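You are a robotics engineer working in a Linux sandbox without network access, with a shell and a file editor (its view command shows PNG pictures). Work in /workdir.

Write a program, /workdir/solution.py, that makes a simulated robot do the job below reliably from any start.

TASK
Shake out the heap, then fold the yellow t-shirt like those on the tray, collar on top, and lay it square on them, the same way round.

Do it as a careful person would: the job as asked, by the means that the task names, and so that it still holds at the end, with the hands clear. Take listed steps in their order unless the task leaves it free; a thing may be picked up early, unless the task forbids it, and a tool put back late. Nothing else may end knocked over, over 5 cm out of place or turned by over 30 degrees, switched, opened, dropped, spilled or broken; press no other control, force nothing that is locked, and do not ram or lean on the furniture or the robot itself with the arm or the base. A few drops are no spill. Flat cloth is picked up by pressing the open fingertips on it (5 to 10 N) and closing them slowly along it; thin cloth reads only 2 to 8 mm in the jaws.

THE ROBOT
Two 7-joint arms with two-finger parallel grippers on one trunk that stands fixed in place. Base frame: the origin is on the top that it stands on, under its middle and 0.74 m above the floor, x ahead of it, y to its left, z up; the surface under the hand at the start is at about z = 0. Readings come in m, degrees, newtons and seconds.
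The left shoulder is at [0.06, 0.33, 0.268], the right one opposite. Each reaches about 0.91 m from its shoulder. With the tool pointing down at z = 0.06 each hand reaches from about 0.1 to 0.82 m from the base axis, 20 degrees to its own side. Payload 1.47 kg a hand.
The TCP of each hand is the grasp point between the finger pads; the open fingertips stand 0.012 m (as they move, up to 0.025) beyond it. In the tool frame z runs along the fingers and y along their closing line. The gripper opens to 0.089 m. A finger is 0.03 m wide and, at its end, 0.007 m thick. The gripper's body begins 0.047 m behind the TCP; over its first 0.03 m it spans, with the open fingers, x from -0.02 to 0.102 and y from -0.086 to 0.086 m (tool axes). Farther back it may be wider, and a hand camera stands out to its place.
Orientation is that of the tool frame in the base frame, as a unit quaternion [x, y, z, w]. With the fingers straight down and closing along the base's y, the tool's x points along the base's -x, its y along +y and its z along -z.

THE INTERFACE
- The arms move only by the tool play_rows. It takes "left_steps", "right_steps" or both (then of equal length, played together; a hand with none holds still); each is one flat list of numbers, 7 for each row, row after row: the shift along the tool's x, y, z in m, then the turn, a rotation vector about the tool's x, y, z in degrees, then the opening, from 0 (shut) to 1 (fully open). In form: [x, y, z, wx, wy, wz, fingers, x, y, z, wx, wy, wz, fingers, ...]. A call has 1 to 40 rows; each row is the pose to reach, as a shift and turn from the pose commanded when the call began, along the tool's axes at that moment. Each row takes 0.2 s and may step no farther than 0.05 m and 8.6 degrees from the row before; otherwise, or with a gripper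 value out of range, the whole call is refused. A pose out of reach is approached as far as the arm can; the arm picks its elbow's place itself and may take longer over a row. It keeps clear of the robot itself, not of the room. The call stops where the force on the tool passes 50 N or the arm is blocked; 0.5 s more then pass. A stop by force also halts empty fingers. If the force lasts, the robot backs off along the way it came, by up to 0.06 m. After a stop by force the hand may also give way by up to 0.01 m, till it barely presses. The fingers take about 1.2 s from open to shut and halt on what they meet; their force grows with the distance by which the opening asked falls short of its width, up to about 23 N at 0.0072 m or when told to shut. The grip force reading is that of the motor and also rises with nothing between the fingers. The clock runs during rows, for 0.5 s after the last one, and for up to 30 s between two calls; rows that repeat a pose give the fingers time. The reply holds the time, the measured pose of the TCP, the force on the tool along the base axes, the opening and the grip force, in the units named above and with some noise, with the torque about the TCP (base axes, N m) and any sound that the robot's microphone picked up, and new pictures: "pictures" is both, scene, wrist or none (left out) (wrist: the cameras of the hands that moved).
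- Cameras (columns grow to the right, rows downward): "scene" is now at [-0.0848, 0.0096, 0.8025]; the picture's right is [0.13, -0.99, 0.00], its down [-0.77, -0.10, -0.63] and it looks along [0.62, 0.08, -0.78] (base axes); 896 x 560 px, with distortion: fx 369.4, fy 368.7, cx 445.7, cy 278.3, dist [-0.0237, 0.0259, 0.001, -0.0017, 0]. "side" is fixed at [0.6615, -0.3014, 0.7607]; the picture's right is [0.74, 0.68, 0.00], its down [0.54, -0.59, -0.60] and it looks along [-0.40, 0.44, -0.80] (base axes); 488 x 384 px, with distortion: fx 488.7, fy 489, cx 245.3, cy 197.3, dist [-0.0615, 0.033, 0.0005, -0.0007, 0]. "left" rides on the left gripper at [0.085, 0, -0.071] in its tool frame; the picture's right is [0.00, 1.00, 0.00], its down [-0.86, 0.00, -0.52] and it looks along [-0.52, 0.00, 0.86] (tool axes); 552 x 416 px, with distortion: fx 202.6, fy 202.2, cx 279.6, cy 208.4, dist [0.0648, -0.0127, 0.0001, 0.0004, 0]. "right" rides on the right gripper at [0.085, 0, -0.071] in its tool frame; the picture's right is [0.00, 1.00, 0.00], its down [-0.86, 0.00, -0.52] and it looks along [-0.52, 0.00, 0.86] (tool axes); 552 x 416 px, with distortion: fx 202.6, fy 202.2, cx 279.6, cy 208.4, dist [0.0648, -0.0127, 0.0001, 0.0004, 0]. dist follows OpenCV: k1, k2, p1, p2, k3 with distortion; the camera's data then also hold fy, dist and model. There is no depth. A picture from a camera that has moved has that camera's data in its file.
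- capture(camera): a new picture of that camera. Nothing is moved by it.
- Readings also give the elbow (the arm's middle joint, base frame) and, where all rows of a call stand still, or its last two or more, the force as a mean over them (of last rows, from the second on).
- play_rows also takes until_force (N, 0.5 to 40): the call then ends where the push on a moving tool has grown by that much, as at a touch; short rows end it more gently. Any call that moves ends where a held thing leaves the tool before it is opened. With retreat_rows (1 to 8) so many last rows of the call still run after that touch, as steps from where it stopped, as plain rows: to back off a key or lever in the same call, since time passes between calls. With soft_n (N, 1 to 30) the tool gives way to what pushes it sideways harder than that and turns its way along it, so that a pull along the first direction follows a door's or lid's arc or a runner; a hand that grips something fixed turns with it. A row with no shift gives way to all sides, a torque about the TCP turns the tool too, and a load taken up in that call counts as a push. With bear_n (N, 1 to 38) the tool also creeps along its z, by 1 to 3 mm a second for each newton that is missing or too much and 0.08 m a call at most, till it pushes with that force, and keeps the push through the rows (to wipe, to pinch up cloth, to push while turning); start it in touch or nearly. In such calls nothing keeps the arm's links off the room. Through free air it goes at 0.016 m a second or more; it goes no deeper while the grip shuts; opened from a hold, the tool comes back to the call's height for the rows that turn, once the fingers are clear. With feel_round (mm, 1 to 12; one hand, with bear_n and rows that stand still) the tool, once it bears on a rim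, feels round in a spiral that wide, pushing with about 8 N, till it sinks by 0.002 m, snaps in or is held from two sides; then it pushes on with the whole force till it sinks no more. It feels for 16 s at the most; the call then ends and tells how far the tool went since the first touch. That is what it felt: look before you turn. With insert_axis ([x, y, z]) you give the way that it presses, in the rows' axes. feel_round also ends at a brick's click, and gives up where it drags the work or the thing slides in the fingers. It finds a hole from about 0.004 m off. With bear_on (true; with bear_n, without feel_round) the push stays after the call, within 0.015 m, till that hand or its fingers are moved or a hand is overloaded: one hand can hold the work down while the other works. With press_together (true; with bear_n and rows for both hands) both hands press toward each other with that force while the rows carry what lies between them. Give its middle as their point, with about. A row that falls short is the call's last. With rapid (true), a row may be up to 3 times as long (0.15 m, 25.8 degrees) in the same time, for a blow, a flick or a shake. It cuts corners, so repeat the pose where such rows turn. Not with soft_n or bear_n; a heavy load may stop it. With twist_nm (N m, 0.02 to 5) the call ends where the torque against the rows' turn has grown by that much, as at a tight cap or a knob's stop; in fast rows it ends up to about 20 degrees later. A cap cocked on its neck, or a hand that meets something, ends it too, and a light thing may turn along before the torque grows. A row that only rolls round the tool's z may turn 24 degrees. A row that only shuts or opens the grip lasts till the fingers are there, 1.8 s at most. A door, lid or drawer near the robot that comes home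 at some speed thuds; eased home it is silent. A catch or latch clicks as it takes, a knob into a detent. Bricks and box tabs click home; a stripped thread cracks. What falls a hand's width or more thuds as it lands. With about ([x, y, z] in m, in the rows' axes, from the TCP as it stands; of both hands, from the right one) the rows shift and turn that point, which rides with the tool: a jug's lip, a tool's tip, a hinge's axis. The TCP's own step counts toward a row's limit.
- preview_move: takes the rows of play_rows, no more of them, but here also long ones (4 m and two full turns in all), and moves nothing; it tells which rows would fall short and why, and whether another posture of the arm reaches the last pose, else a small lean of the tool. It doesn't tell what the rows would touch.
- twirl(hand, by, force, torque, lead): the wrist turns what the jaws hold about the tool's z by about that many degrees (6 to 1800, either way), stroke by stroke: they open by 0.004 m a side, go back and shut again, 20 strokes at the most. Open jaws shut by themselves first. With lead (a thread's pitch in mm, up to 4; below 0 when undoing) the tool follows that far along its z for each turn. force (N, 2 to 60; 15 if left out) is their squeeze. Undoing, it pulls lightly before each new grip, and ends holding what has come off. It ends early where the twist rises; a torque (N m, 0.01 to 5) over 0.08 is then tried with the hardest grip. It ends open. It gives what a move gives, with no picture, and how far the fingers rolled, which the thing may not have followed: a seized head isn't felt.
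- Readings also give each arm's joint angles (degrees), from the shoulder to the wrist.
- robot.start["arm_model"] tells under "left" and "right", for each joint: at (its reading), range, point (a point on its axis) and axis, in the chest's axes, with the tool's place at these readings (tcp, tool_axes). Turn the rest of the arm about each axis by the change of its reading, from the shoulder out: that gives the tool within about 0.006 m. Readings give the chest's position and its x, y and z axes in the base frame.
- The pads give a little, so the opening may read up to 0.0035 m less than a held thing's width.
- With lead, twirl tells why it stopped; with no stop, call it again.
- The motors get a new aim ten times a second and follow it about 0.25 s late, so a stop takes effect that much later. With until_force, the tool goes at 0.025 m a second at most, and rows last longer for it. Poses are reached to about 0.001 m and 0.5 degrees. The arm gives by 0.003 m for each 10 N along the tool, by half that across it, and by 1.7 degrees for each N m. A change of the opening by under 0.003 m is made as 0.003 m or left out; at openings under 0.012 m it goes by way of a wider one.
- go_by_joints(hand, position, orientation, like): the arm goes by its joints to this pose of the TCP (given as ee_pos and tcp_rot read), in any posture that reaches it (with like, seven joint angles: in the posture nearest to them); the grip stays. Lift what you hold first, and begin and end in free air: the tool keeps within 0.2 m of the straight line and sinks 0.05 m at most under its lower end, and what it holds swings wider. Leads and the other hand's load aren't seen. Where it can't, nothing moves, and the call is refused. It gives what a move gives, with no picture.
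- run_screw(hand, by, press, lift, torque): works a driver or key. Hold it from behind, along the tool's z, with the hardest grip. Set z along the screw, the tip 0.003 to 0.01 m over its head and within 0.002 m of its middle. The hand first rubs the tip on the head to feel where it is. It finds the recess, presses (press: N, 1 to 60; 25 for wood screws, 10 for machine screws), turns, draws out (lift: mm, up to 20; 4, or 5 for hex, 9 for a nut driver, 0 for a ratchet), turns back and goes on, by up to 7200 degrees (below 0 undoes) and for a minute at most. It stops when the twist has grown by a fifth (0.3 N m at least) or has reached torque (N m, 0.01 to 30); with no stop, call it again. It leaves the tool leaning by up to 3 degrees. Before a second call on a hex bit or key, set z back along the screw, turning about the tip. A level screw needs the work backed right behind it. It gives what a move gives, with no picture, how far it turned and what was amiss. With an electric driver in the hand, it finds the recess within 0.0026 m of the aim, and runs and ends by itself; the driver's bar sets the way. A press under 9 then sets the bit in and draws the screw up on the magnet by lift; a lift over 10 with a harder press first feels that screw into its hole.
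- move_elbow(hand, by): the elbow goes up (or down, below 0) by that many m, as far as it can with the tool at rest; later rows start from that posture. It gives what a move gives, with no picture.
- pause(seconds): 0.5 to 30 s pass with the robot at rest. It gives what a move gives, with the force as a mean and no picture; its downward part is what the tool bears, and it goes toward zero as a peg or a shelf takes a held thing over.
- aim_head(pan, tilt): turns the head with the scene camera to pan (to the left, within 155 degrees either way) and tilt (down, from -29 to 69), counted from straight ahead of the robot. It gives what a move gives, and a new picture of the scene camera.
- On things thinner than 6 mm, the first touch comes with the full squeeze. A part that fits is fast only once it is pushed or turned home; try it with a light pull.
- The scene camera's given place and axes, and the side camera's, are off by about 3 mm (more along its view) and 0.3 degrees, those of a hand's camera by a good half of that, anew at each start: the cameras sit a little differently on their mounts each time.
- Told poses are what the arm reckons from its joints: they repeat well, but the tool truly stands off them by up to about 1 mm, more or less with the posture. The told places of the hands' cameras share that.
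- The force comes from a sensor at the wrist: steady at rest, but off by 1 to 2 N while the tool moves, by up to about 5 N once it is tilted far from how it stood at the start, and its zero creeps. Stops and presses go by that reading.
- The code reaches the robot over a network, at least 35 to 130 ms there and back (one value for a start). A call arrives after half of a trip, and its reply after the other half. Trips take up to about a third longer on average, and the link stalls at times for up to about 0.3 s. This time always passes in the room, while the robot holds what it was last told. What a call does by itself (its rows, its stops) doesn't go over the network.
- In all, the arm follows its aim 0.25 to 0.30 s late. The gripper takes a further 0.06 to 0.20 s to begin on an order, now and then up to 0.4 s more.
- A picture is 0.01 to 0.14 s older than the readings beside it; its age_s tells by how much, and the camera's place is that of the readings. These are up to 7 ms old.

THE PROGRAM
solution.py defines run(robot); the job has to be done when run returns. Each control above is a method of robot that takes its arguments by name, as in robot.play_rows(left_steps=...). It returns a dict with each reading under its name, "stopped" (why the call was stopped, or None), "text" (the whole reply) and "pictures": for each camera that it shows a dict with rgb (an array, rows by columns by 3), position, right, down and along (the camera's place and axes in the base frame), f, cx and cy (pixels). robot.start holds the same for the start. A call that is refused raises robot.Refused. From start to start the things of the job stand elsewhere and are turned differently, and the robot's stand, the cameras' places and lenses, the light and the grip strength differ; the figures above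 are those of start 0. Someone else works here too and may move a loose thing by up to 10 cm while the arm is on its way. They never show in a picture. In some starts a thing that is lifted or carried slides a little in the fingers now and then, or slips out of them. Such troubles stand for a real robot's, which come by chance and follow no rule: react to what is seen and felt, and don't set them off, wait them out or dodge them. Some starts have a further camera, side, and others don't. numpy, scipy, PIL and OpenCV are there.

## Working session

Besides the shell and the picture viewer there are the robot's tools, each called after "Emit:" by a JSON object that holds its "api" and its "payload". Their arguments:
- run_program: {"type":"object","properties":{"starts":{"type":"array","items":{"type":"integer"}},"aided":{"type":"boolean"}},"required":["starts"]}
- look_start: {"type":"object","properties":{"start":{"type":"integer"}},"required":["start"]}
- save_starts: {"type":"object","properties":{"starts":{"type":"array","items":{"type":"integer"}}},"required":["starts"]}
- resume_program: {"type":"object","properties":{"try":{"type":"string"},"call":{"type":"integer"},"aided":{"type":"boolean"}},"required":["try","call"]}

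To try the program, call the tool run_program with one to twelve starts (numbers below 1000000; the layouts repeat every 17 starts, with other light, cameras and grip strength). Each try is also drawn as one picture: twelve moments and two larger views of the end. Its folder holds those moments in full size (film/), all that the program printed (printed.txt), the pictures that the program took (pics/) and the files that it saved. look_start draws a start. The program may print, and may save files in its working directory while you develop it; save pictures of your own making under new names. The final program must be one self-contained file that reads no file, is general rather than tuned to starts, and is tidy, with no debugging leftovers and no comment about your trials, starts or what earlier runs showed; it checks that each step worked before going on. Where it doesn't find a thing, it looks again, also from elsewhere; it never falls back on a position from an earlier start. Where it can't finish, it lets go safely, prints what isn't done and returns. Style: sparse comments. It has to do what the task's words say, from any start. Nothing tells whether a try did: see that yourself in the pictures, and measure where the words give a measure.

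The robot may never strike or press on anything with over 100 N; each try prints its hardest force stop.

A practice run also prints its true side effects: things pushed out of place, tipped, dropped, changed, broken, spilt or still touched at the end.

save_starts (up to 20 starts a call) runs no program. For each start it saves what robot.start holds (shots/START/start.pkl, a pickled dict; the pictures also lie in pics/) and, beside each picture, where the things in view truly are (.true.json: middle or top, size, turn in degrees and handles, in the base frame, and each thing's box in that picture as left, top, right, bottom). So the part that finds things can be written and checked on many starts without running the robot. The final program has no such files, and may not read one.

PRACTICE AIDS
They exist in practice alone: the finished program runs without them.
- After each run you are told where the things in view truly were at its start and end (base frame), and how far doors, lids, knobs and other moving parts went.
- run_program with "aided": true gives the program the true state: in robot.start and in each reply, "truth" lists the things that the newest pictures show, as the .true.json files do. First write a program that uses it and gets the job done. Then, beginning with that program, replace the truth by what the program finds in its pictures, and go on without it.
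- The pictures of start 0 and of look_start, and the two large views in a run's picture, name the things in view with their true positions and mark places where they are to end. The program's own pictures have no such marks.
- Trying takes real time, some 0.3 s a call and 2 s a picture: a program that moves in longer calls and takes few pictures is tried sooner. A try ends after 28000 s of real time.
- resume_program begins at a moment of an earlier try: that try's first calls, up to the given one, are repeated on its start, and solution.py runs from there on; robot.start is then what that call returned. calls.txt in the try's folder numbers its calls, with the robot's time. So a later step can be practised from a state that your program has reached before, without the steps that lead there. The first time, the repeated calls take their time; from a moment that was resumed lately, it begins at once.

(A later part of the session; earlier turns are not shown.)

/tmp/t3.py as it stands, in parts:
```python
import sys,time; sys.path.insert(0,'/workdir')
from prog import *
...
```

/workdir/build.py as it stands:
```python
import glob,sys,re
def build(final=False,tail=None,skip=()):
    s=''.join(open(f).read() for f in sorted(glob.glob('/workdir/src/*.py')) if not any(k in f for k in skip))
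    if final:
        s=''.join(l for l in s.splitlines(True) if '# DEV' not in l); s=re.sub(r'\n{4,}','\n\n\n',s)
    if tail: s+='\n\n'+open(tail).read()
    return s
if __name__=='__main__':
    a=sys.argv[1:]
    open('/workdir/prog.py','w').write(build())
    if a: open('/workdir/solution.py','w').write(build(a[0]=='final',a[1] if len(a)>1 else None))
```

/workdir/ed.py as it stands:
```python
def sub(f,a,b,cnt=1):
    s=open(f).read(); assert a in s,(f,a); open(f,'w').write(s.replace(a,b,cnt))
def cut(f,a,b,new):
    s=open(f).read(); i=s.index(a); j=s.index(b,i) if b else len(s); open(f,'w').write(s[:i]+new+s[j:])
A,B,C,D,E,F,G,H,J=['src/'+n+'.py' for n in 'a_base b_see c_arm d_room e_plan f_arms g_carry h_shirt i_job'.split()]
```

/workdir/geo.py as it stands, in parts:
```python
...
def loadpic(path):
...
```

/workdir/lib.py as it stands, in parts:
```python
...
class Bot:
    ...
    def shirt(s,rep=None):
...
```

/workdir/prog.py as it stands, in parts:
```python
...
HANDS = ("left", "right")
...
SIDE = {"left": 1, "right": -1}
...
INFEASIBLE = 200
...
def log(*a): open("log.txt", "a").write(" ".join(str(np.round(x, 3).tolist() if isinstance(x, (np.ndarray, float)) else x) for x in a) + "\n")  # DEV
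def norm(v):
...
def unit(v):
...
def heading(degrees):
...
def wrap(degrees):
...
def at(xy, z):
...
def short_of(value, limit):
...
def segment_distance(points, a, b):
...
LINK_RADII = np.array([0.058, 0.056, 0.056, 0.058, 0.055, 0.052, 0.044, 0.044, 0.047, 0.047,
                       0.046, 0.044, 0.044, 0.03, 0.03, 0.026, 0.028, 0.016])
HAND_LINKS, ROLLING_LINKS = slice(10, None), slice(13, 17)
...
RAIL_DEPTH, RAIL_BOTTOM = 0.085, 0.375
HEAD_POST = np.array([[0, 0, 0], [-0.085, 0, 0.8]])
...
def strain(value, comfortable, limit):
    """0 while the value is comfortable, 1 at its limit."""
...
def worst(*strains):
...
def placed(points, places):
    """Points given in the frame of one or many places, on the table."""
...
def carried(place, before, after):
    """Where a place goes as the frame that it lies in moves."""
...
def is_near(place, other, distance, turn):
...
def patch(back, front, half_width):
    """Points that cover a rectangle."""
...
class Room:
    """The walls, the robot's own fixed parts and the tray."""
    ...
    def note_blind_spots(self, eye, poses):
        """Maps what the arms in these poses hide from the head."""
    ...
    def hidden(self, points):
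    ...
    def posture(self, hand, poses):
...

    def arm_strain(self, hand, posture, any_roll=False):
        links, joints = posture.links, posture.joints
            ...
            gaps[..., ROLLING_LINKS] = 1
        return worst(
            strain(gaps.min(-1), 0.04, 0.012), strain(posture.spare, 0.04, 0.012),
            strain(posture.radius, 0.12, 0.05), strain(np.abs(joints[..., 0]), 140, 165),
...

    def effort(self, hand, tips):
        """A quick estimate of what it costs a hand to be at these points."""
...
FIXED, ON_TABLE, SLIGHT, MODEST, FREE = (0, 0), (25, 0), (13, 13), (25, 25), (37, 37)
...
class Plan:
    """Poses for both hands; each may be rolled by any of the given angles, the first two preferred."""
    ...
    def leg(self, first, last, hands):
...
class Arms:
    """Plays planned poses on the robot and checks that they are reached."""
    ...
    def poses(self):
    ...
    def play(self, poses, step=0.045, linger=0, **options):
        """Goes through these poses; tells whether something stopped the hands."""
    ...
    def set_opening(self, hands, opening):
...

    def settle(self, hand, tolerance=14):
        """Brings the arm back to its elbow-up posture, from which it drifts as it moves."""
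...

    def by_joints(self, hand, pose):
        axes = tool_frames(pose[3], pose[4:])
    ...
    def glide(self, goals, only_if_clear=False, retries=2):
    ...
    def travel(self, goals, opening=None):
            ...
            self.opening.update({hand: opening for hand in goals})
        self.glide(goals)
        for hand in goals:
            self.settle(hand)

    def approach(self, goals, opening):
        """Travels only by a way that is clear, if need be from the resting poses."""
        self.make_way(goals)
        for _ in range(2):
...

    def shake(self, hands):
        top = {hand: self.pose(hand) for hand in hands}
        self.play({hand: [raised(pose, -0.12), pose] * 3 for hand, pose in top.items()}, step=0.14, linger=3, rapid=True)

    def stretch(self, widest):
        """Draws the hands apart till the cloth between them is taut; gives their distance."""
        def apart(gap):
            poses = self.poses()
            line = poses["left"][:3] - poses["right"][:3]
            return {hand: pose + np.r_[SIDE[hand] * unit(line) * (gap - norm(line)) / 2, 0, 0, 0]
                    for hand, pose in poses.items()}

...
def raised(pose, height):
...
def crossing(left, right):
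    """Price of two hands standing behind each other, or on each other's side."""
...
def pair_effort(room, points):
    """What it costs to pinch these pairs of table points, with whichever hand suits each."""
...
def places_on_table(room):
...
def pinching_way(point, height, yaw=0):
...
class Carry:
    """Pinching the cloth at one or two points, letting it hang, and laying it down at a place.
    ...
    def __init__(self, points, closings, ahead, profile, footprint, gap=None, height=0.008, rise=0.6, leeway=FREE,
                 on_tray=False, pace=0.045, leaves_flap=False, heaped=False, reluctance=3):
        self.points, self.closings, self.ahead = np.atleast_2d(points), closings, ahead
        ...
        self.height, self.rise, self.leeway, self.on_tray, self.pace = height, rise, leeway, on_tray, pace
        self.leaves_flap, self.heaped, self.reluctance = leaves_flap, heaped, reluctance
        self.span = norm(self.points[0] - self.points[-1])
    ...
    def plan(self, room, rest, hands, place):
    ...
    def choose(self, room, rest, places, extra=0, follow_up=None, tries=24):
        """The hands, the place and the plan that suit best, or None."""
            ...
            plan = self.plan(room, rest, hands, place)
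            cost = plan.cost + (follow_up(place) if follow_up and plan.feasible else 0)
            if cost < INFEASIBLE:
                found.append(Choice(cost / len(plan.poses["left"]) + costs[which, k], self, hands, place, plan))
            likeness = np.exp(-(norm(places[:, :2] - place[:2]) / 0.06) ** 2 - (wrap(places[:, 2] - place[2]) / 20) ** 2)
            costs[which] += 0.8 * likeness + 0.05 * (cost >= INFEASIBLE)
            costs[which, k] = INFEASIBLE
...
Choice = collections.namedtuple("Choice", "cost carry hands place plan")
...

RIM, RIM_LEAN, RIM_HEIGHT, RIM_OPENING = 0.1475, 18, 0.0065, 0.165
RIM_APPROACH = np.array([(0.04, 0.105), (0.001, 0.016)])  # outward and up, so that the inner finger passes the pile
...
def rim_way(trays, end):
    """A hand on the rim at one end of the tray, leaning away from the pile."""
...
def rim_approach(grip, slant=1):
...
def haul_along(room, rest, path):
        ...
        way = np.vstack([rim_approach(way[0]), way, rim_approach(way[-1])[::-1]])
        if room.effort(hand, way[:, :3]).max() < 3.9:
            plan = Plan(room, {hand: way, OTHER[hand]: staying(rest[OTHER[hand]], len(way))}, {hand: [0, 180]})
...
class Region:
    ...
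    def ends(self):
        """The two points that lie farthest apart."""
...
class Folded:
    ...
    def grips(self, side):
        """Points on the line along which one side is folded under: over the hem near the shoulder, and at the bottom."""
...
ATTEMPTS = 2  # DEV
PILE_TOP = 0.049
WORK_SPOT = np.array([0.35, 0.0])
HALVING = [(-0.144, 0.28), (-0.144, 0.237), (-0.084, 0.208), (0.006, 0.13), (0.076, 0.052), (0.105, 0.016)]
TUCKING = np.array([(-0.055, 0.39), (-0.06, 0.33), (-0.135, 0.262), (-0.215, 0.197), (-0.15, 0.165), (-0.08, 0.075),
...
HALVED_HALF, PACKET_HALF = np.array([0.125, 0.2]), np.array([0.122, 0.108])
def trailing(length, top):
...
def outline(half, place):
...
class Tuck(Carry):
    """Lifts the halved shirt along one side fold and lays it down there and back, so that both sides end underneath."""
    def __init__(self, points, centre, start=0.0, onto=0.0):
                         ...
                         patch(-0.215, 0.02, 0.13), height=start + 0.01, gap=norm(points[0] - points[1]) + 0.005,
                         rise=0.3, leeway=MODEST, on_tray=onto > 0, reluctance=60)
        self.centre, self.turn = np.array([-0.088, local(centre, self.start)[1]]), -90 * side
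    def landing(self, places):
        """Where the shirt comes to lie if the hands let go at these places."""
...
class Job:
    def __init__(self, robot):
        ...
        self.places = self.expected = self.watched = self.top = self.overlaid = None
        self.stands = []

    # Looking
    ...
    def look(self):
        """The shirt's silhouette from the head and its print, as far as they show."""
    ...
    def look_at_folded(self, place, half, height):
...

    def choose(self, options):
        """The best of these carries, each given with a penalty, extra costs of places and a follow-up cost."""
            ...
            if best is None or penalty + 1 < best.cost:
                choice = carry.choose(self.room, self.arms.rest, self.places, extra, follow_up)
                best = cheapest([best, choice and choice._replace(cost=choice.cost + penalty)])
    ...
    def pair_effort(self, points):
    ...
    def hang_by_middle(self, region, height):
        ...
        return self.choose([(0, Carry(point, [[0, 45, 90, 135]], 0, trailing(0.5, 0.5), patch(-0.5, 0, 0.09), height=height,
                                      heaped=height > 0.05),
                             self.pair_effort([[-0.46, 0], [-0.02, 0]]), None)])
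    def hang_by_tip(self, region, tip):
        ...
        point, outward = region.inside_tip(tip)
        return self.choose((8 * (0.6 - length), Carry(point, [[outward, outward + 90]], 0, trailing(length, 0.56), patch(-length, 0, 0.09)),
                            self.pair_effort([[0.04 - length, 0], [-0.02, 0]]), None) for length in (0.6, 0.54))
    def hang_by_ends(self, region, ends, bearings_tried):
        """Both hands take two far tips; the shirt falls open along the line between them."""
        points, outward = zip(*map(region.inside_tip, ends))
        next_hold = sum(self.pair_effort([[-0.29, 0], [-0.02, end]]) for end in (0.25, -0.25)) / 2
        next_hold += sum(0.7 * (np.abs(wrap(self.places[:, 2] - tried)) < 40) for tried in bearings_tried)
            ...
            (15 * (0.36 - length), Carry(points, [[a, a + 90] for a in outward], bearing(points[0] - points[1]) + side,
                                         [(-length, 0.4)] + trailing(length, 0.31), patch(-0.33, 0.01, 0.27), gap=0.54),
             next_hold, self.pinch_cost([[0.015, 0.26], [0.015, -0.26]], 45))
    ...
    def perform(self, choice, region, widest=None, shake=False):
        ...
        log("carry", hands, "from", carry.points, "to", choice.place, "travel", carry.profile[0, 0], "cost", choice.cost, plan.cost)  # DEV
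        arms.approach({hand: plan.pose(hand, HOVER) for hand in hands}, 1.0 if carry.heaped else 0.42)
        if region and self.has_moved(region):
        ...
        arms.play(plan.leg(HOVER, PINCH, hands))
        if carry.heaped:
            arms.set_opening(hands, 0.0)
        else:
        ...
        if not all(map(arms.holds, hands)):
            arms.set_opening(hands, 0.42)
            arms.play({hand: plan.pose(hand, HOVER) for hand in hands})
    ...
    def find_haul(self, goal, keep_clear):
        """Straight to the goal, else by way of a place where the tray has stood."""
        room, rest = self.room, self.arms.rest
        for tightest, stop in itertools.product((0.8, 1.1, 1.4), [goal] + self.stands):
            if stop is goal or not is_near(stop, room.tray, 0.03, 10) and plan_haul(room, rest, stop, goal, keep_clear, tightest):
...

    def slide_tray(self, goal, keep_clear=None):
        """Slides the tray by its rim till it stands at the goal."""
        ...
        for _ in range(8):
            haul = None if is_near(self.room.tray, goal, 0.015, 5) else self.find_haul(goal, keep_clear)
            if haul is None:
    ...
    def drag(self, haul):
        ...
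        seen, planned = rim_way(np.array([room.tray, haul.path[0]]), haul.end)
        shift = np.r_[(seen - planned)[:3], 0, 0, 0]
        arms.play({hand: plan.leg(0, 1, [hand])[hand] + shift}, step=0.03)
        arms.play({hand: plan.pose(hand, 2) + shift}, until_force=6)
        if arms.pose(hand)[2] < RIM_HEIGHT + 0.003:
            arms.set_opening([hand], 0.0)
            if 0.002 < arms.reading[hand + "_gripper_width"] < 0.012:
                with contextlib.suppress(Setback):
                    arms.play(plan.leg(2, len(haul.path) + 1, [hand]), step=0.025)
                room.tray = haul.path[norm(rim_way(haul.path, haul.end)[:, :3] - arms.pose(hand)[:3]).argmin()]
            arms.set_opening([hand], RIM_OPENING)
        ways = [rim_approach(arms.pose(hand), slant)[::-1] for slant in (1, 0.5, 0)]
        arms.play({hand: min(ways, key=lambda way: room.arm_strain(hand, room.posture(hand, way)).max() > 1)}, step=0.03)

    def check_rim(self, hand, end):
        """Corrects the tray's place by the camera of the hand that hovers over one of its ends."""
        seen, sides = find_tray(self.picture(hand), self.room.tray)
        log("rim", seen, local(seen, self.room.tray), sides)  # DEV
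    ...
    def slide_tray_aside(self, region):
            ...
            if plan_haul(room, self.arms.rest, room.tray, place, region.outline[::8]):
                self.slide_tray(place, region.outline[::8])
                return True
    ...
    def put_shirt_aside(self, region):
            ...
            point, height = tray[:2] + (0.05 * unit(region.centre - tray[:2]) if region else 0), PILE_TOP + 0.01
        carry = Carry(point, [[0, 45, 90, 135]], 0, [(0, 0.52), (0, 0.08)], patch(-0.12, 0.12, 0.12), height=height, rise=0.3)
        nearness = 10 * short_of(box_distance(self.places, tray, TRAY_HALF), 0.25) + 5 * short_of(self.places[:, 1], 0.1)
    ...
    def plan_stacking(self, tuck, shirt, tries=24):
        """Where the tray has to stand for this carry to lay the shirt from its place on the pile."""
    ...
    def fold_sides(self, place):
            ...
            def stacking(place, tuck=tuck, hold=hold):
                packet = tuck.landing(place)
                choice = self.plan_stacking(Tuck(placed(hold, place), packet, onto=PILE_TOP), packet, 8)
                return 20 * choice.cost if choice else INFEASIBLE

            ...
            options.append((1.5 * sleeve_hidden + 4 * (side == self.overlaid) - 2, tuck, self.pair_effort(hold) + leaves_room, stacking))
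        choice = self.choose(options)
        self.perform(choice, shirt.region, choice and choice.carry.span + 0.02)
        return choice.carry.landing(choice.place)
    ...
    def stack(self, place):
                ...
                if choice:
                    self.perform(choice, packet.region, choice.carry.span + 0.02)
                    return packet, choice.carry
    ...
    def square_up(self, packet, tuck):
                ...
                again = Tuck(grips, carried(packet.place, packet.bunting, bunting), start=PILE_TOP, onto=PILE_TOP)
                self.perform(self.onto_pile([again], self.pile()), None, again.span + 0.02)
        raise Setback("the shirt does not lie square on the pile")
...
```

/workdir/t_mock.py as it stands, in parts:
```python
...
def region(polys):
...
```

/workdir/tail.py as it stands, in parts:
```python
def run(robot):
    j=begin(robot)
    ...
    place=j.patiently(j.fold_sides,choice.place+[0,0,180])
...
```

```bash
cd /workdir; cat > /tmp/e1.py <<'E'
import sys; sys.path.insert(0,'/workdir')
from ed import *
# openings
sub(G,"on_tray=False, pace=0.045, leaves_flap=False, heaped=False, reluctance=3):","on_tray=False, pace=0.045, leaves_flap=False, opening=0.42, reluctance=3):")
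sub(G,"self.leaves_flap, self.heaped, self.reluctance = leaves_flap, heaped, reluctance","self.leaves_flap, self.opening, self.reluctance = leaves_flap, opening, reluctance")
sub(J,"heaped=height > 0.05),","opening=1.0 if height > 0.05 else WIDE_PINCH),")
sub(J,"trailing(length, 0.56), patch(-length, 0, 0.09)),","trailing(length, 0.56), patch(-length, 0, 0.09),\n                                                      opening=WIDE_PINCH),")
sub(J,"patch(-0.33, 0.01, 0.27), gap=0.54),","patch(-0.33, 0.01, 0.27), gap=0.54,\n                                         opening=WIDE_PINCH),")
sub(J,"on_tray=onto > 0, reluctance=60)","on_tray=onto > 0, opening=0.42 if onto else 0.65, reluctance=60)")
sub(J,"PILE_TOP = 0.049\n","PILE_TOP = 0.049\nWIDE_PINCH = 0.56\n")
sub(J,"1.0 if carry.heaped else 0.42)","carry.opening)")
sub(J,"        if carry.heaped:\n","        if carry.opening == 1:\n")
sub(J,"arms.set_opening(hands, 0.42)","arms.set_opening(hands, carry.opening)")
sub(J,"patch(-0.12, 0.12, 0.12), height=height, rise=0.3)","patch(-0.12, 0.12, 0.12), height=height, rise=0.3,\n                      opening=WIDE_PINCH)")
# no stretch for tucks
sub(J,"self.perform(choice, shirt.region, choice and choice.carry.span + 0.02)","self.perform(choice, shirt.region)")
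sub(J,"self.perform(choice, packet.region, choice.carry.span + 0.02)","self.perform(choice, packet.region)")
sub(J,"None, again.span + 0.02)","None)")
# clearance
cut(D,"    def arm_strain(","        return worst(",'''    def clearance(self, hand, links, any_roll=False):
        to_wall = self.depth - links[..., :2] @ self.normal
        gaps = np.min([
            to_wall, np.hypot(np.maximum(to_wall - RAIL_DEPTH, 0), short_of(links[..., 2], RAIL_BOTTOM)),
            self.right_end - links[..., :2] @ self.rightward, segment_distance(links, *HEAD_POST) - 0.05,
            norm(links - [0.045, 0, 0.09]) - 0.045], axis=0)
        grip = links[..., HAND_LINKS, :]
        own = [segment_distance(grip, at(s, 0), s) - (0.08 if name == hand else 0.12) for name, s in self.shoulders.items()]
        own += [norm(grip - links[..., k:k + 1, :]) - LINK_RADII[k] for k in range(3)]
        gaps[..., HAND_LINKS] = np.minimum(gaps[..., HAND_LINKS], np.min(own, axis=0))
        gaps -= LINK_RADII
        if any_roll:
            gaps[..., ROLLING_LINKS] = 1
        return gaps.min(-1)

    def arm_strain(self, hand, posture, any_roll=False):
        joints = posture.joints
''')
sub(D,"strain(gaps.min(-1), 0.04, 0.012), strain(posture.spare","strain(self.clearance(hand, posture.links, any_roll), 0.04, 0.012), strain(posture.spare")
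cut(F,"    def shake(","    def stretch(",'''    def shake(self, hands):
        """Briskly where the arms have room to overshoot, else gently."""
        strokes = {hand: np.array([raised(self.pose(hand), -0.12), self.pose(hand)]) for hand in hands}
        gap = min(self.room.clearance(hand, self.room.posture(hand, np.linspace(*stroke, 4)).links).min()
                  for hand, stroke in strokes.items())
        log("  shake gap", float(gap))  # DEV
        if gap > 0.012:
            options = {"step": 0.14, "rapid": True} if gap > 0.03 else {}
            self.play({hand: np.tile(stroke, (3 if options else 1, 1)) for hand, stroke in strokes.items()}, linger=3, **options)

''')
cut(F,"    def settle(","    def by_joints(",'''    def drift(self, hand):
        return np.abs(self.room.posture(hand, self.pose(hand)).joints - self.reading[hand + "_joint angles"]).max()

    def settle(self, hand, tolerance=14):
        """Brings the arm back to its elbow-up posture, from which it drifts as it moves."""
        pose, joints = self.pose(hand), np.abs(self.reading[hand + "_joint angles"])
        if self.drift(hand) > tolerance and (joints[2] < 80 or joints[1] < 25):
            with contextlib.suppress(Setback):
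                self.by_joints(hand, pose)
        if self.drift(hand) > 80:
            # A shoulder that has turned over is unwound with the upper arm upright, where the hand swings least.
            azimuth = -40 * SIDE[hand]
            upright = np.r_[self.room.shoulders[hand][:2] + 0.4 * heading(azimuth), 0.22, azimuth, 0, 0]
            if self.glide({hand: upright}, only_if_clear=True):
                self.by_joints(hand, upright)
                self.glide({hand: pose})
            self.by_joints(hand, pose)

''')
sub(F,"""        self.glide(goals)
        for hand in goals:
""","""        for hand in goals:
            if self.pose(hand)[2] > 0.06:
                self.settle(hand, 24)
        self.glide(goals)
        for hand in goals:
""")
# rim
sub(G,"0.1475, 18, 0.0065, 0.165","0.1468, 18, 0.0065, 0.165")
sub(G,"""        if room.effort(hand, way[:, :3]).max() < 3.9:""","""        way[[0, -1], 6:] = MODEST
        if room.effort(hand, way[:, :3]).max() < 3.9:""")
sub(J,"        self.stands = []\n","        self.stands, self.rim_offsets = [], collections.deque([0, 0.0035, -0.0035])\n")
sub(J,"shift = np.r_[(seen - planned)[:3], 0, 0, 0]","shift = np.r_[(seen - planned)[:3] + at(self.rim_offsets[0] * unit(seen[4:6]), 0), 0, 0, 0]")
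cut(J,"        if arms.pose(hand)[2] < RIM_HEIGHT + 0.003:","    def check_rim(",'''        if arms.pose(hand)[2] < RIM_HEIGHT + 0.003:
            arms.set_opening([hand], 0.0)
        if 0.002 < arms.reading[hand + "_gripper_width"] < 0.012:
            with contextlib.suppress(Setback):
                arms.play(plan.leg(2, len(haul.path) + 1, [hand]), step=0.025)
            room.tray = haul.path[norm(rim_way(haul.path, haul.end)[:, :3] - arms.pose(hand)[:3]).argmin()]
        else:
            self.rim_offsets.rotate(-1)
        arms.set_opening([hand], RIM_OPENING)
        ways = [rim_approach(arms.pose(hand), slant)[::-1] for slant in (1, 0.5, 0)]
        arms.play({hand: min(ways, key=lambda way: max(room.arm_strain(hand, room.posture(hand, way)).max(), 1))}, step=0.03)

''')
sub(J,'''        """Straight to the goal, else by way of a place where the tray has stood."""
        room, rest = self.room, self.arms.rest
        for tightest, stop in itertools.product((0.8, 1.1, 1.4), [goal] + self.stands):''','''        """Straight to the goal, else by way of a place where the tray has stood or of one nearby."""
        room, rest = self.room, self.arms.rest
        nearby = [carried(np.array([shift, 0, turn]), np.zeros(3), room.tray) for shift in (-0.1, 0.1) for turn in (0, 30, -30)]
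        for tightest, stop in itertools.product((0.8, 1.1, 1.4), [goal] + self.stands + nearby):''')
sub(J,"def slide_tray(self, goal, keep_clear=None):","def slide_tray(self, goal, keep_clear=None, tolerance=0.015):")
sub(J,"is_near(self.room.tray, goal, 0.015, 5)","is_near(self.room.tray, goal, tolerance, 330 * tolerance)")
sub(J,"self.slide_tray(place, region.outline[::8])","self.slide_tray(place, region.outline[::8], 0.035)")
E
python3 /tmp/e1.py; python3 build.py; python3 /tmp/t3.py | head -7; grep -n "oblong\|^carry\|^tray\|^wall\|^edges" runs/027_start16/log.txt | tail -6 | cut -c1-260;  grep -n "^tray\|^wall\|^edges" runs/027_start16/log.txt | cut -c1-100
```

```text
[  0.556  -0.219 -44.75 ] 0.8 (np.float64(0.3984145483542472), 'left', -1) 1.8999011516571045
[  0.556  -0.219 -44.75 ] 1.1 (np.float64(0.3984145483542472), 'left', -1) 1.976111650466919
[  0.556  -0.219 -44.75 ] 1.4 (np.float64(0.3984145483542472), 'left', -1) 2.049791097640991
[ 0.384 -0.526 46.013] 0.8 (np.float64(0.43931234909807354), 'right', 1) 0.05865812301635742
[ 0.384 -0.526 46.013] 1.1 (np.float64(0.43931234909807354), 'right', 1) 0.11721611022949219
[ 0.384 -0.526 46.013] 1.4 (np.float64(0.43931234909807354), 'right', 1) 0.1769092082977295
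0.0 [0.58312138 0.40827016 0.37297935 0.19812813]
648:carry ('right',) from [[0.457, 0.228]] to [0.346, 0.252, 90.5] travel -0.6 cost 0.753 12.424
669:carry ('left', 'right') from [[0.339, 0.244], [0.282, -0.235]] to [0.17, -0.229, -179.5] travel -0.24 cost 11.916 20.971
701:carry ('right', 'left') from [[0.407, -0.269], [0.152, 0.021]] to [0.448, 0.013, 0.5] travel -0.35 cost 5.263 6.719
738:carry ('right', 'left') from [[0.17, -0.209], [0.159, 0.19]] to [0.448, 0.013, 0.5] travel -0.35 cost 6.356 17.542
775:carry ('left', 'right') from [[0.155, -0.033], [0.428, -0.014]] to [0.288, 0.012, 30.5] travel -0.144 cost 1.762 7.733
811:oblong [0.298, -0.002, 208.591] size 0.24 0.343 bulge 0.018 off -0.02 skew 0.265
1:wall 0.311 0.5 0.518
6:edges [0.075, -91.0, 0.856] [0.255, -180.25, 0.264]
12:tray [-0.057, -0.544, 11.415] [0.9210000038146973, 0.8299999833106995, 0.4000000059604645, 0.8909
```

```bash
cd /workdir; cat view.py | head -40; cat exp.py; sed -n 808,815p runs/027_start16/log.txt | cut -c1-300
```

```text
"""view.py RUN starts... : one row per start of the looks, with the grips"""
import sys,glob,re,ast,cv2,numpy as np,os
from geo import *
from prog import folded,along_outline,SHIRT
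def events(d):
    pics=sorted(f for f in glob.glob(d+'/pics/*.png') if not os.path.basename(f).startswith('000'))
    calls=[l for l in open(d+'/calls.txt') if 'capture' in l or 'aim_head' in l]
    calls=calls[len(calls)-len(pics):]
    num={f:l.split()[0] for f,l in zip(pics,calls)}
    pics=[f for f,l in zip(pics,calls) if 'capture' in l]
    ev=[];k=0
    for l in open(d+'/log.txt'):
        if l.startswith('  picture'):
            if k<len(pics): ev.append({'f':pics[k],'l':[l],'n':num[pics[k]]})
            k+=1
        elif ev: ev[-1]['l'].append(l)
    return ev
def tile(e,S=300,half=0.36):
    L=e['l']; g=lambda k:[l for l in L if l.startswith(k)]
    c=ast.literal_eval(re.search(r'\[.*?\]',g('cloth')[-1]).group()); res=2*half/S
    o=ortho(loadpic(e['f']),c[0]-half,c[0]+half,c[1]-half,c[1]+half,res,0.005)[:S,:S,::-1].copy()
    px=lambda p:np.c_[(c[1]+half-np.atleast_2d(p)[:,1])/res,(c[0]+half-np.atleast_2d(p)[:,0])/res].round().astype(np.int32)
    t='a'+g('cloth')[-1].split('area ')[1][:4]
    for l in g('fit'):
        m=re.match(r'fit (\[.*?\]) ([\d.]+)',l)
        if m:
            t+=' e'+m.group(2)[:4]
            if float(m.group(2))<1: cv2.polylines(o,[px(folded(along_outline(SHIRT,200),np.array(eval(m.group(1)))))],1,(255,120,0),1)
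    for l in g('carry')[:1]:
        m=re.match(r'carry (\(.*?\)) from (\[\[.*?\]\]) to (\[.*?\]) travel (\S+)',l); p=np.array(eval(m.group(2))); pl=eval(m.group(3)); t+=' L'+m.group(4)[1:]
        for h,q in zip(eval(m.group(1)),p): cv2.circle(o,px(q)[0],4,(255,0,0) if h=='left' else (0,0,255),-1)
        a=np.array(pl[:2]); cv2.arrowedLine(o,px(a-0.08*np.array([np.cos(np.radians(pl[2])),np.sin(np.radians(pl[2]))]))[0],px(a)[0],(0,130,0),1,tipLength=0.3)
    cv2.putText(o,e['n']+' '+t,(2,14),0,0.48,(0,0,0),3,cv2.LINE_AA); cv2.putText(o,e['n']+' '+t,(2,14),0,0.48,(255,255,255),1,cv2.LINE_AA)
    return o
if __name__=='__main__':
    rows=[]; N=int(os.environ.get('N',9)); A=int(os.environ.get('A',0)); S=min(300,1800//N)
    for n in sys.argv[2:]:
        ev=events(f'runs/{sys.argv[1]}_start{n}'); T=[]
        for i,e in enumerate(ev):
            if any(l.startswith('cloth') for l in e['l']):
"""exp.py RUN start call tail.py : solution.py = dev build + a job rebuilt from that try's log + the tail"""
import sys,re
from build import build
from view import events
run,n,call,tail=sys.argv[1:5]; d=f'runs/{run}_start{n}'
L=open(d+'/log.txt').read(); w=re.findall(r'^wall \S+ (\S+) (\S+)',L,re.M)[-1]; e=eval(re.search(r'^edges (\[.*?\]) (\[.*?\])',L,re.M).expand(r'[\1,\2]'))
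upto=''.join(l for ev in events(d) if int(ev['n'])<=int(call) for l in ev['l'])
trays=re.findall(r'^(?:tray|rim) (\[.*?\])',upto,re.M); hauls=re.findall(r'^haul \w+ \S+ (\[.*?\])',upto,re.M)
head=f'''

def begin(robot):
    j=Job.__new__(Job); j.robot=robot
    j.room=r=Room({{h:np.array([0.06,SIDE[h]*0.33,0.268]) for h in HANDS}},{w[0]},{w[1]}); r.right_end={e[0][2]}; r.front={-e[1][2]}; r.tray=np.array({trays[-1]})
    j.arms=Arms(robot,r); j.arms.reading=robot.pause(seconds=0.5); r.note_blind_spots(np.array([-0.085,0,0.8]),j.arms.rest); j.places=places_on_table(r)
    j.expected=j.watched=j.overlaid=None; j.top=np.zeros(3); j.stands=[{'np.array('+hauls[0]+')' if hauls else ''}]
    log("wall",0.3,{w[0]},{w[1]}); log("edges",{e[0]},{e[1]}); log("  picture"); robot.capture(camera="scene"); log("tray",r.tray)
    return j
'''
open('solution.py','w').write(build()+head+open(tail).read())
    r 1323.0 [0.288, 0.011, 0.39] [40, 12, 0] F [0.2, 0.0, 0.9] w 0.0889 [60, -17, 2, 106, -10, 86, 23] 
  picture right [('yellow', [[0.26, -0.11, 0.002], [0.131, 0.076, 0.008], [0.209, 0.167, 0.001], [0.296, -0.071, 0.02]], [0.205, -0.062, 0.011], 0.43, 0.035, [0.299, 0.007, 0.011], None)]
cloth [0.292, 0.015] area 0.468 bunting [0.287, -0.007, 208.458] [0.32100000977516174, 1.1419999599456787, 1.152999997138977, 1.1180000305175781, 1.1380000114440918]
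oblong [0.298, -0.002, 208.591] size 0.24 0.343 bulge 0.018 off -0.02 skew 0.265
setback the hands cannot reach the shirt as it lies
    l 1354.3 [0.268, 0.366, 0.28] [10, 0, 0] F [-0.3, -0.1, 0.5] w 0.0532 [-10, -54, 0, 146, 0, 89, 0] 
    r 1354.3 [0.288, 0.011, 0.391] [40, 12, 0] F [0.2, 0.3, 0.5] w 0.0536 [60, -17, 2, 106, -10, 86, 23] 
  travel 3.9
```

```bash
cd /workdir; cat > off.py <<'E'
"""offline job from a try's log: job(RUN,start,call) -> (job, event)"""
import re,numpy as np,prog
from prog import *
from view import events
from geo import loadpic
def job(run,n,call,verbose=False):
    prog.log=(lambda *a:print(*[np.round(x,3).tolist() if isinstance(x,(np.ndarray,float)) else x for x in a])) if verbose else (lambda *a:None)
    d=f'runs/{run}_start{n}'; L=open(d+'/log.txt').read(); w=re.findall(r'^wall \S+ (\S+) (\S+)',L,re.M)[-1]
    e=eval(re.search(r'^edges (\[.*?\]) (\[.*?\])',L,re.M).expand(r'[\1,\2]')); EV=events(d)
    upto=''.join(l for ev in EV if int(ev['n'])<=int(call) for l in ev['l'])
    j=Job.__new__(Job); j.room=r=Room({h:np.array([0.06,SIDE[h]*0.33,0.268]) for h in HANDS},float(w[0]),float(w[1]))
    r.right_end=e[0][2]; r.front=-e[1][2]; r.tray=np.array(eval(re.findall(r'^(?:tray|rim) (\[.*?\])',upto,re.M)[-1]))
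    j.arms=Arms(type('R',(),{'start':{}}),r); r.note_blind_spots(np.array([-0.085,0,0.8]),j.arms.rest); j.places=places_on_table(r)
    j.expected=j.watched=j.overlaid=None; j.top=np.zeros(3); j.stands=[]
    ev=[v for v in EV if int(v['n'])==int(call)][0]; pic=loadpic(ev['f'])
    j.picture=lambda c:pic; j.close_look=lambda p:pic; j.arms.park=lambda *a:None
    return j,ev
E
cat > /tmp/t4.py <<'E'
import sys,time; sys.path.insert(0,'/workdir')
from off import *
j,ev=job('027',16,447,True)
pl=np.array([0.288,0.012,210.5])
shirt=j.look_at_folded(pl,HALVED_HALF,0.01)
for side in (1,-1):
    tuck=Tuck(shirt.grips(side),shirt.place); print(side,tuck.points.round(3),tuck.ahead)
    for hands in (HANDS,HANDS[::-1]):
        p=Plan(j.room,{h:pinching_way(q,0.01,90) for h,q in zip(hands,tuck.points)},{h:np.add.outer(tuck.closings[0],[0,180]).ravel() for h in HANDS},60); print(hands,round(p.cost,1),crossing(*(tuck.points[hands.index(h)] for h in HANDS)))
    t=time.time(); c=tuck.choose(j.room,j.arms.rest,j.places); print(c and (c.cost,c.hands,c.place,c.plan.cost),time.time()-t)
    if c:
        hold = np.array([[0.005, -0.088 * side], [0.005, 0.088 * side]]); packet=tuck.landing(c.place)
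        t=time.time(); s=j.plan_stacking(Tuck(placed(hold, c.place), packet, onto=PILE_TOP), packet, 24); print(' stack',s and (s.cost,s.place),time.time()-t)
E
python3 /tmp/t4.py
```

```text
cloth [0.292, 0.015] area 0.468 bunting [0.287, -0.008, 208.034] [0.335999995470047, 1.1430000066757202, 1.1519999504089355, 1.1200000047683716, 1.1380000114440918]
oblong [0.298, -0.002, 208.26] size 0.24 0.343 bulge 0.018 off -0.02 skew 0.451
1 [[ 0.297 -0.121]
 [ 0.435 -0.047]] -61.7401396725198
('left', 'right') 72.7 201.27683162336652
('right', 'left') 68.5 0.017739083377524934
(np.float64(4.072405895671949), ('right', 'left'), array([  0.34895135,  -0.10749511, -44.5       ]), np.float64(91.08772724280907)) 2.2782950401306152
 stack (np.float64(14.611693551436899), array([ 0.43104267, -0.34678785, 15.5       ])) 1.86979341506958
-1 [[0.192 0.061]
 [0.333 0.137]] -241.7401396725198
('left', 'right') 1.7 201.27683162336652
('right', 'left') 1.5 0.017739083377524948
(np.float64(0.9873245072177463), ('right', 'left'), array([ 1.68260078e-01, -2.90689368e-02,  1.35500000e+02]), np.float64(9.75854399054165)) 0.3508765697479248
 stack None 1.2641677856445312
```

```bash
cd /workdir; cat > /tmp/t4.py <<'E'
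import sys,time; sys.path.insert(0,'/workdir')
from off import *
j,ev=job('027',16,447,False)
pl=np.array([0.288,0.012,210.5])
shirt=j.look_at_folded(pl,HALVED_HALF,0.01)
for side in (-1,1):
    tuck=Tuck(shirt.grips(side),shirt.place); print(side)
    hold = np.array([[0.005, -0.088 * side], [0.005, 0.088 * side]])
    def stacking(place):
        packet=tuck.landing(place); t=time.time()
        s=j.plan_stacking(Tuck(placed(hold, place), packet, onto=PILE_TOP), packet, 24)
        print('  ',place.round(2),packet.round(2),s and (round(s.cost,1),round(s.plan.cost),s.carry.landing(s.place).round(2)),round(time.time()-t,1),flush=True)
        return INFEASIBLE
    leaves_room = -2 * np.clip(norm(tuck.landing(j.places)[:, :2] - j.room.tray[:2]), 0, 0.75)
    tuck.choose(j.room,j.arms.rest,j.places,j.pair_effort(hold)+leaves_room,stacking,30)
E
python3 /tmp/t4.py
```

```text
-1
   [2.300e-01 9.000e-02 1.205e+02] [2.600e-01 1.000e-02 2.105e+02] None 1.3
   [1.900e-01 5.000e-02 1.505e+02] [ 2.600e-01 -1.000e-02  2.405e+02] None 1.2
   [ 2.300e-01 -3.000e-02  1.205e+02] [ 2.600e-01 -1.100e-01  2.105e+02] None 1.1
   [ 1.700e-01  1.000e-02 -1.795e+02] [  0.26  -0.   -89.5 ] None 1.1
   [2.900e-01 9.000e-02 1.055e+02] [  0.3   0.  195.5] (np.float64(11.0), 91, array([  0.34,  -0.27, 105.5 ])) 1.3
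   [2.100e-01 1.300e-01 1.355e+02] [2.600e-01 6.000e-02 2.255e+02] (np.float64(14.0), 69, array([  0.28,  -0.28, -89.5 ])) 1.5
   [2.700e-01 1.000e-02 1.055e+02] [ 2.800e-01 -8.000e-02  1.955e+02] None 1.6
   [ 1.700e-01 -3.000e-02  1.355e+02] [ 2.200e-01 -1.000e-01  2.255e+02] None 1.2
   [  0.29   0.17 105.5 ] [2.900e-01 8.000e-02 1.955e+02] (np.float64(9.0), 90, array([ 0.34, -0.25, 90.5 ])) 0.6
   [ 2.900e-01 -7.000e-02  1.055e+02] [ 3.000e-01 -1.600e-01  1.955e+02] None 1.7
   [3.10e-01 5.00e-02 7.55e+01] [ 2.700e-01 -3.000e-02  1.655e+02] None 1.4
   [ 1.700e-01 -3.000e-02 -1.645e+02] [ 2.60e-01 -2.00e-02 -7.45e+01] None 1.2
   [1.900e-01 9.000e-02 1.655e+02] [2.700e-01 5.000e-02 2.555e+02] None 1.1
   [ 1.900e-01 -3.000e-02  1.655e+02] [ 2.700e-01 -7.000e-02  2.555e+02] None 1.2
   [  0.23   0.17 120.5 ] [2.600e-01 9.000e-02 2.105e+02] (np.float64(12.6), 69, array([  0.28,  -0.24, -89.5 ])) 1.5
   [ 2.100e-01  1.000e-02 -1.345e+02] [  0.28   0.06 -44.5 ] None 1.2
   [2.100e-01 1.000e-02 1.355e+02] [ 2.600e-01 -6.000e-02  2.255e+02] None 1.2
   [ 0.31  0.13 75.5 ] [2.700e-01 5.000e-02 1.655e+02] (np.float64(10.1), 138, array([ 0.34, -0.29, 90.5 ])) 0.6
   [  0.23   0.17 150.5 ] [3.000e-01 1.100e-01 2.405e+02] (np.float64(9.3), 68, array([  0.28,  -0.2 , -89.5 ])) 1.8
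   [ 3.10e-01 -3.00e-02  7.55e+01] [ 2.700e-01 -1.100e-01  1.655e+02] None 1.7
   [2.500e-01 5.000e-02 1.055e+02] [ 2.600e-01 -4.000e-02  1.955e+02] (np.float64(13.8), 110, array([  0.34,  -0.31, 105.5 ])) 1.4
   [ 2.100e-01  5.000e-02 -1.645e+02] [ 3.00e-01  6.00e-02 -7.45e+01] (np.float64(13.0), 86, array([  0.28,  -0.26, -74.5 ])) 1.5
   [ 2.100e-01 -1.100e-01 -1.495e+02] [  0.29  -0.08 -59.5 ] None 1.2
   [1.500e-01 1.000e-02 1.655e+02] [ 2.300e-01 -3.000e-02  2.555e+02] None 1.1
   [ 2.300e-01 -7.000e-02  1.205e+02] [ 2.600e-01 -1.500e-01  2.105e+02] None 1.3
   [ 1.500e-01  1.000e-02 -1.495e+02] [ 2.30e-01  4.00e-02 -5.95e+01] None 1.2
   [ 2.300e-01 -7.000e-02  1.505e+02] [ 3.000e-01 -1.300e-01  2.405e+02] None 1.3
   [  0.23   0.13 105.5 ] [2.300e-01 4.000e-02 1.955e+02] (np.float64(7.5), 41, array([  0.34,  -0.23, 105.5 ])) 0.6
1
   [ 3.90e-01  1.00e-02 -2.95e+01] [ 3.000e-01  4.000e-02 -1.195e+02] (np.float64(8.2), 75, array([  0.34,  -0.29, -89.5 ])) 1.1
   [  0.33  -0.07 -59.5 ] [   0.27   -0.   -149.5 ] (np.float64(10.6), 98, array([  0.35,  -0.31, -74.5 ])) 1.2
   [  0.41   0.09 -14.5 ] [ 3.200e-01  9.000e-02 -1.045e+02] (np.float64(4.3), 19, array([  0.34,  -0.25, -89.5 ])) 1.1
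   [  0.37  -0.11 -29.5 ] [ 2.800e-01 -8.000e-02 -1.195e+02] None 1.5
   [ 0.41 -0.03  0.5 ] [ 3.20e-01 -5.00e-02 -8.95e+01] (np.float64(7.3), 22, array([  0.34,  -0.37, -89.5 ])) 1.7
   [ 0.37  0.13 15.5 ] [  0.29   0.09 -74.5 ] (np.float64(4.2), 14, array([  0.34,  -0.25, -89.5 ])) 1.5
   [ 3.30e-01  1.00e-02 -4.45e+01] [ 2.500e-01  6.000e-02 -1.345e+02] (np.float64(8.8), 104, array([  0.34,  -0.29, -89.5 ])) 1.0
   [  0.35  -0.15 -44.5 ] [ 2.700e-01 -1.000e-01 -1.345e+02] None 1.5
   [0.35 0.05 0.5 ] [ 2.60e-01  3.00e-02 -8.95e+01] (np.float64(4.7), 10, array([  0.34,  -0.29, -89.5 ])) 1.0
   [  0.33  -0.07 -14.5 ] [ 2.400e-01 -7.000e-02 -1.045e+02] (np.float64(11.0), 16, array([  0.35,  -0.39, -74.5 ])) 1.5
   [0.43 0.17 0.5 ] [  0.34   0.15 -89.5 ] (np.float64(5.4), 24, array([  0.34,  -0.25, -89.5 ])) 4.8
   [  0.41  -0.19 -14.5 ] [   0.32   -0.19 -104.5 ] None 1.7
   [  0.31  -0.11 -74.5 ] [ 2.700e-01 -3.000e-02 -1.645e+02] (np.float64(7.2), 22, array([  0.36,  -0.33, -89.5 ])) 1.0
   [ 0.41 -0.11  0.5 ] [  0.32  -0.13 -89.5 ] None 1.6
   [  0.37   0.09 -29.5 ] [   0.28    0.12 -119.5 ] (np.float64(4.6), 25, array([  0.34,  -0.25, -89.5 ])) 1.4
   [0.43 0.05 0.5 ] [ 3.40e-01  3.00e-02 -8.95e+01] (np.float64(5.2), 23, array([  0.34,  -0.29, -89.5 ])) 1.1
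   [  0.37  -0.23 -44.5 ] [   0.29   -0.18 -134.5 ] None 1.9
   [ 0.39  0.21 30.5 ] [  0.32   0.15 -59.5 ] (np.float64(4.4), 24, array([  0.34,  -0.21, -89.5 ])) 2.0
   [ 2.90e-01 -3.00e-02 -7.45e+01] [ 2.400e-01  5.000e-02 -1.645e+02] (np.float64(8.2), 84, array([  0.34,  -0.25, -89.5 ])) 1.0
   [ 0.37  0.05 30.5 ] [ 3.00e-01 -1.00e-02 -5.95e+01] (np.float64(7.3), 18, array([  0.34,  -0.37, -89.5 ])) 1.3
   [  0.39  -0.03 -29.5 ] [   0.3   -0.  -119.5] (np.float64(9.3), 75, array([  0.34,  -0.33, -89.5 ])) 1.2
   [ 0.35 -0.03 15.5 ] [ 2.70e-01 -7.00e-02 -7.45e+01] (np.float64(10.5), 16, array([  0.35,  -0.39, -74.5 ])) 1.5
   [  0.31  -0.15 -14.5 ] [   0.22   -0.15 -104.5 ] None 1.8
   [ 3.30e-01  1.00e-02 -5.95e+01] [ 2.700e-01  8.000e-02 -1.495e+02] (np.float64(7.9), 79, array([  0.34,  -0.29, -89.5 ])) 1.4
   [ 0.31  0.13 15.5 ] [  0.23   0.09 -74.5 ] (np.float64(4.1), 9, array([  0.34,  -0.25, -89.5 ])) 1.9
   [  0.33  -0.19 -59.5 ] [ 2.700e-01 -1.200e-01 -1.495e+02] None 1.6
   [ 0.35  0.13 45.5 ] [  0.3    0.05 -44.5 ] (np.float64(8.1), 78, array([  0.34,  -0.29, -89.5 ])) 1.0
   [  0.39   0.13 -29.5 ] [   0.3     0.16 -119.5 ] (np.float64(6.2), 76, array([  0.34,  -0.21, -89.5 ])) 4.3
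   [  0.39  -0.23 -29.5 ] [   0.3   -0.2 -119.5] None 1.9
   [  0.27  -0.11 -89.5 ] [ 2.500e-01 -2.000e-02 -1.795e+02] (np.float64(6.8), 14, array([  0.34,  -0.33, -89.5 ])) 1.2
```

```bash
cd /workdir; cat > /tmp/e2.py <<'E'
import sys; sys.path.insert(0,'/workdir')
from ed import *
sub(G,"""            cost = plan.cost + (follow_up(place) if follow_up and plan.feasible else 0)
            if cost < INFEASIBLE:
                found.append(Choice(cost / len(plan.poses["left"]) + costs[which, k], self, hands, place, plan))
""","""            later = INFEASIBLE if not plan.feasible else follow_up(place) if follow_up else 0
            if later < INFEASIBLE:
                found.append(Choice((plan.cost + later) / len(plan.poses["left"]) + costs[which, k], self, hands, place, plan))
""")
sub(G,"0.05 * (cost >= INFEASIBLE)","0.05 * (later >= INFEASIBLE)")
sub(J,"""packet, 8)
                return 20 * choice.cost if choice else INFEASIBLE""","""packet, 12)
                return min(20 * choice.cost, INFEASIBLE - 1) if choice else INFEASIBLE""")
sub(J,"    def choose(self, options):","    def choose(self, options, tries=24):")
sub(J,"self.places, extra, follow_up)","self.places, extra, follow_up, tries)")
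sub(J,"        choice = self.choose(options)\n","        choice = self.choose(options) or self.choose(options, tries=80)\n")
E
python3 /tmp/e2.py; python3 build.py; cat > /tmp/t4.py <<'E'
import sys,time; sys.path.insert(0,'/workdir')
from off import *
ims=[]
for n,call in ((16,43),(16,74),(25,41)):
    j,ev=job('027',n,call,False); print(j.room.depth)
    region,b=j.look(); ends=region.ends()
    ch=Carry.choose
    def spy(s,*a,**k):
        c=ch(s,*a,**k); print('  L',s.profile[0,0],round(wrap(s.ahead)),c and (round(c.cost,1),round(c.plan.cost),c.hands,c.place.round(2),j.room.hidden(placed(s.footprint,c.place)).mean().round(2))); return c
    Carry.choose=spy
    j.hang_by_ends(region,ends,[])
    Carry.choose=ch
for call in (60,90,118,166):
    j,ev=job('027',16,call); region,b=j.look(); h=j.room.hidden(region.outline); print(call,(h>0.5).sum(),len(h))
E
python3 /tmp/t4.py
```

```text
0.518
  L -0.36 171 None
  L -0.36 -9 None
  L -0.3 171 None
  L -0.3 -9 None
  L -0.24 171 (np.float64(6.3), 22, ('left', 'right'), array([ 1.700e-01, -1.900e-01, -1.795e+02]), np.float64(0.08))
  L -0.24 -9 None
0.518
  L -0.36 178 None
  L -0.36 -2 None
  L -0.3 178 None
  L -0.3 -2 None
  L -0.24 178 (np.float64(6.2), 22, ('left', 'right'), array([ 1.700e-01, -1.900e-01, -1.795e+02]), np.float64(0.08))
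  L -0.24 -2 None
0.53
  L -0.36 171 None
  L -0.36 -9 None
  L -0.3 171 None
  L -0.3 -9 (np.float64(2.9), 12, ('left', 'right'), array([0.46, 0.01, 0.5 ]), np.float64(0.0))
  L -0.24 171 (np.float64(6.0), 17, ('left', 'right'), array([ 1.600e-01, -2.300e-01, -1.795e+02]), np.float64(0.11))
  L -0.24 -9 (np.float64(2.8), 11, ('left', 'right'), array([0.46, 0.01, 0.5 ]), np.float64(0.0))
60 87 483
90 79 539
118 56 512
166 112 514
```

```bash
cd /workdir; cat > /tmp/e2.py <<'E'
import sys; sys.path.insert(0,'/workdir')
from ed import *
sub(J,"patch(-0.33, 0.01, 0.27), gap=0.54,\n                                         opening=WIDE_PINCH),","footprint, gap=0.54, opening=WIDE_PINCH),")
sub(J,"        next_hold = sum(self.pair_effort([[-0.29, 0]","        footprint = patch(-0.33, 0.01, 0.27)\n        footprint[:, 1] *= 1 + 1.1 * footprint[:, 0]\n        next_hold = sum(self.pair_effort([[-0.29, 0]")
E
python3 /tmp/e2.py; python3 build.py; python3 /tmp/t4.py | head -7; cat > /tmp/t5.py <<'E'
import sys,time,glob; sys.path.insert(0,'/workdir')
from off import *
for n in (2,4,7,10,11,13,15,22,25):
    EV=[e for e in events(f'runs/027_start{n}') if any(l.startswith('step') for l in e['l'])]
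    j,_=job('027',n,EV[0]['n']); out=[]
    for e in EV:
        pic=loadpic(e['f']); j.picture=lambda c:pic; j.expected=None
        j.room.tray=job_tray=np.array(eval(re.findall(r'^(?:tray|rim) (\[.*?\])',''.join(l for v in events(f'runs/027_start{n}') if int(v['n'])<=int(e['n']) for l in v['l']),re.M)[-1]))
        r,b=j.look(); out.append(int((j.room.hidden(r.outline)>0.5).sum()))
    print(n,out)
E
python3 /tmp/t5.py
```

```text
0.518
  L -0.36 171 None
  L -0.36 -9 None
  L -0.3 171 None
  L -0.3 -9 (np.float64(2.7), 12, ('left', 'right'), array([0.45, 0.01, 0.5 ]), np.float64(0.0))
  L -0.24 171 (np.float64(6.9), 22, ('left', 'right'), array([ 1.700e-01, -1.900e-01, -1.795e+02]), np.float64(0.08))
  L -0.24 -9 (np.float64(2.3), 10, ('left', 'right'), array([0.45, 0.05, 0.5 ]), np.float64(0.0))
2 [0, 0, 0, 0, 0, 0, 0, 0, 0, 0, 0, 0, 0]
4 [0, 0, 0, 0, 0, 0]
7 [0, 0, 0, 0, 0, 0, 0, 0, 0]
10 [0, 0, 0, 0, 0, 8]
11 [0, 0, 0, 0, 0, 0, 0, 0, 9, 0, 0, 0, 0, 0, 0, 0, 0]
13 [0, 0, 0, 0, 0, 0, 0, 0, 0]
15 [0, 0, 0, 0, 0]
22 [0, 0, 0, 0, 0, 0, 0, 0, 0, 0, 0, 0]
25 [0, 0, 0, 0, 0, 0, 0, 0, 0, 0, 0, 0, 0, 0, 0, 0, 0]
```

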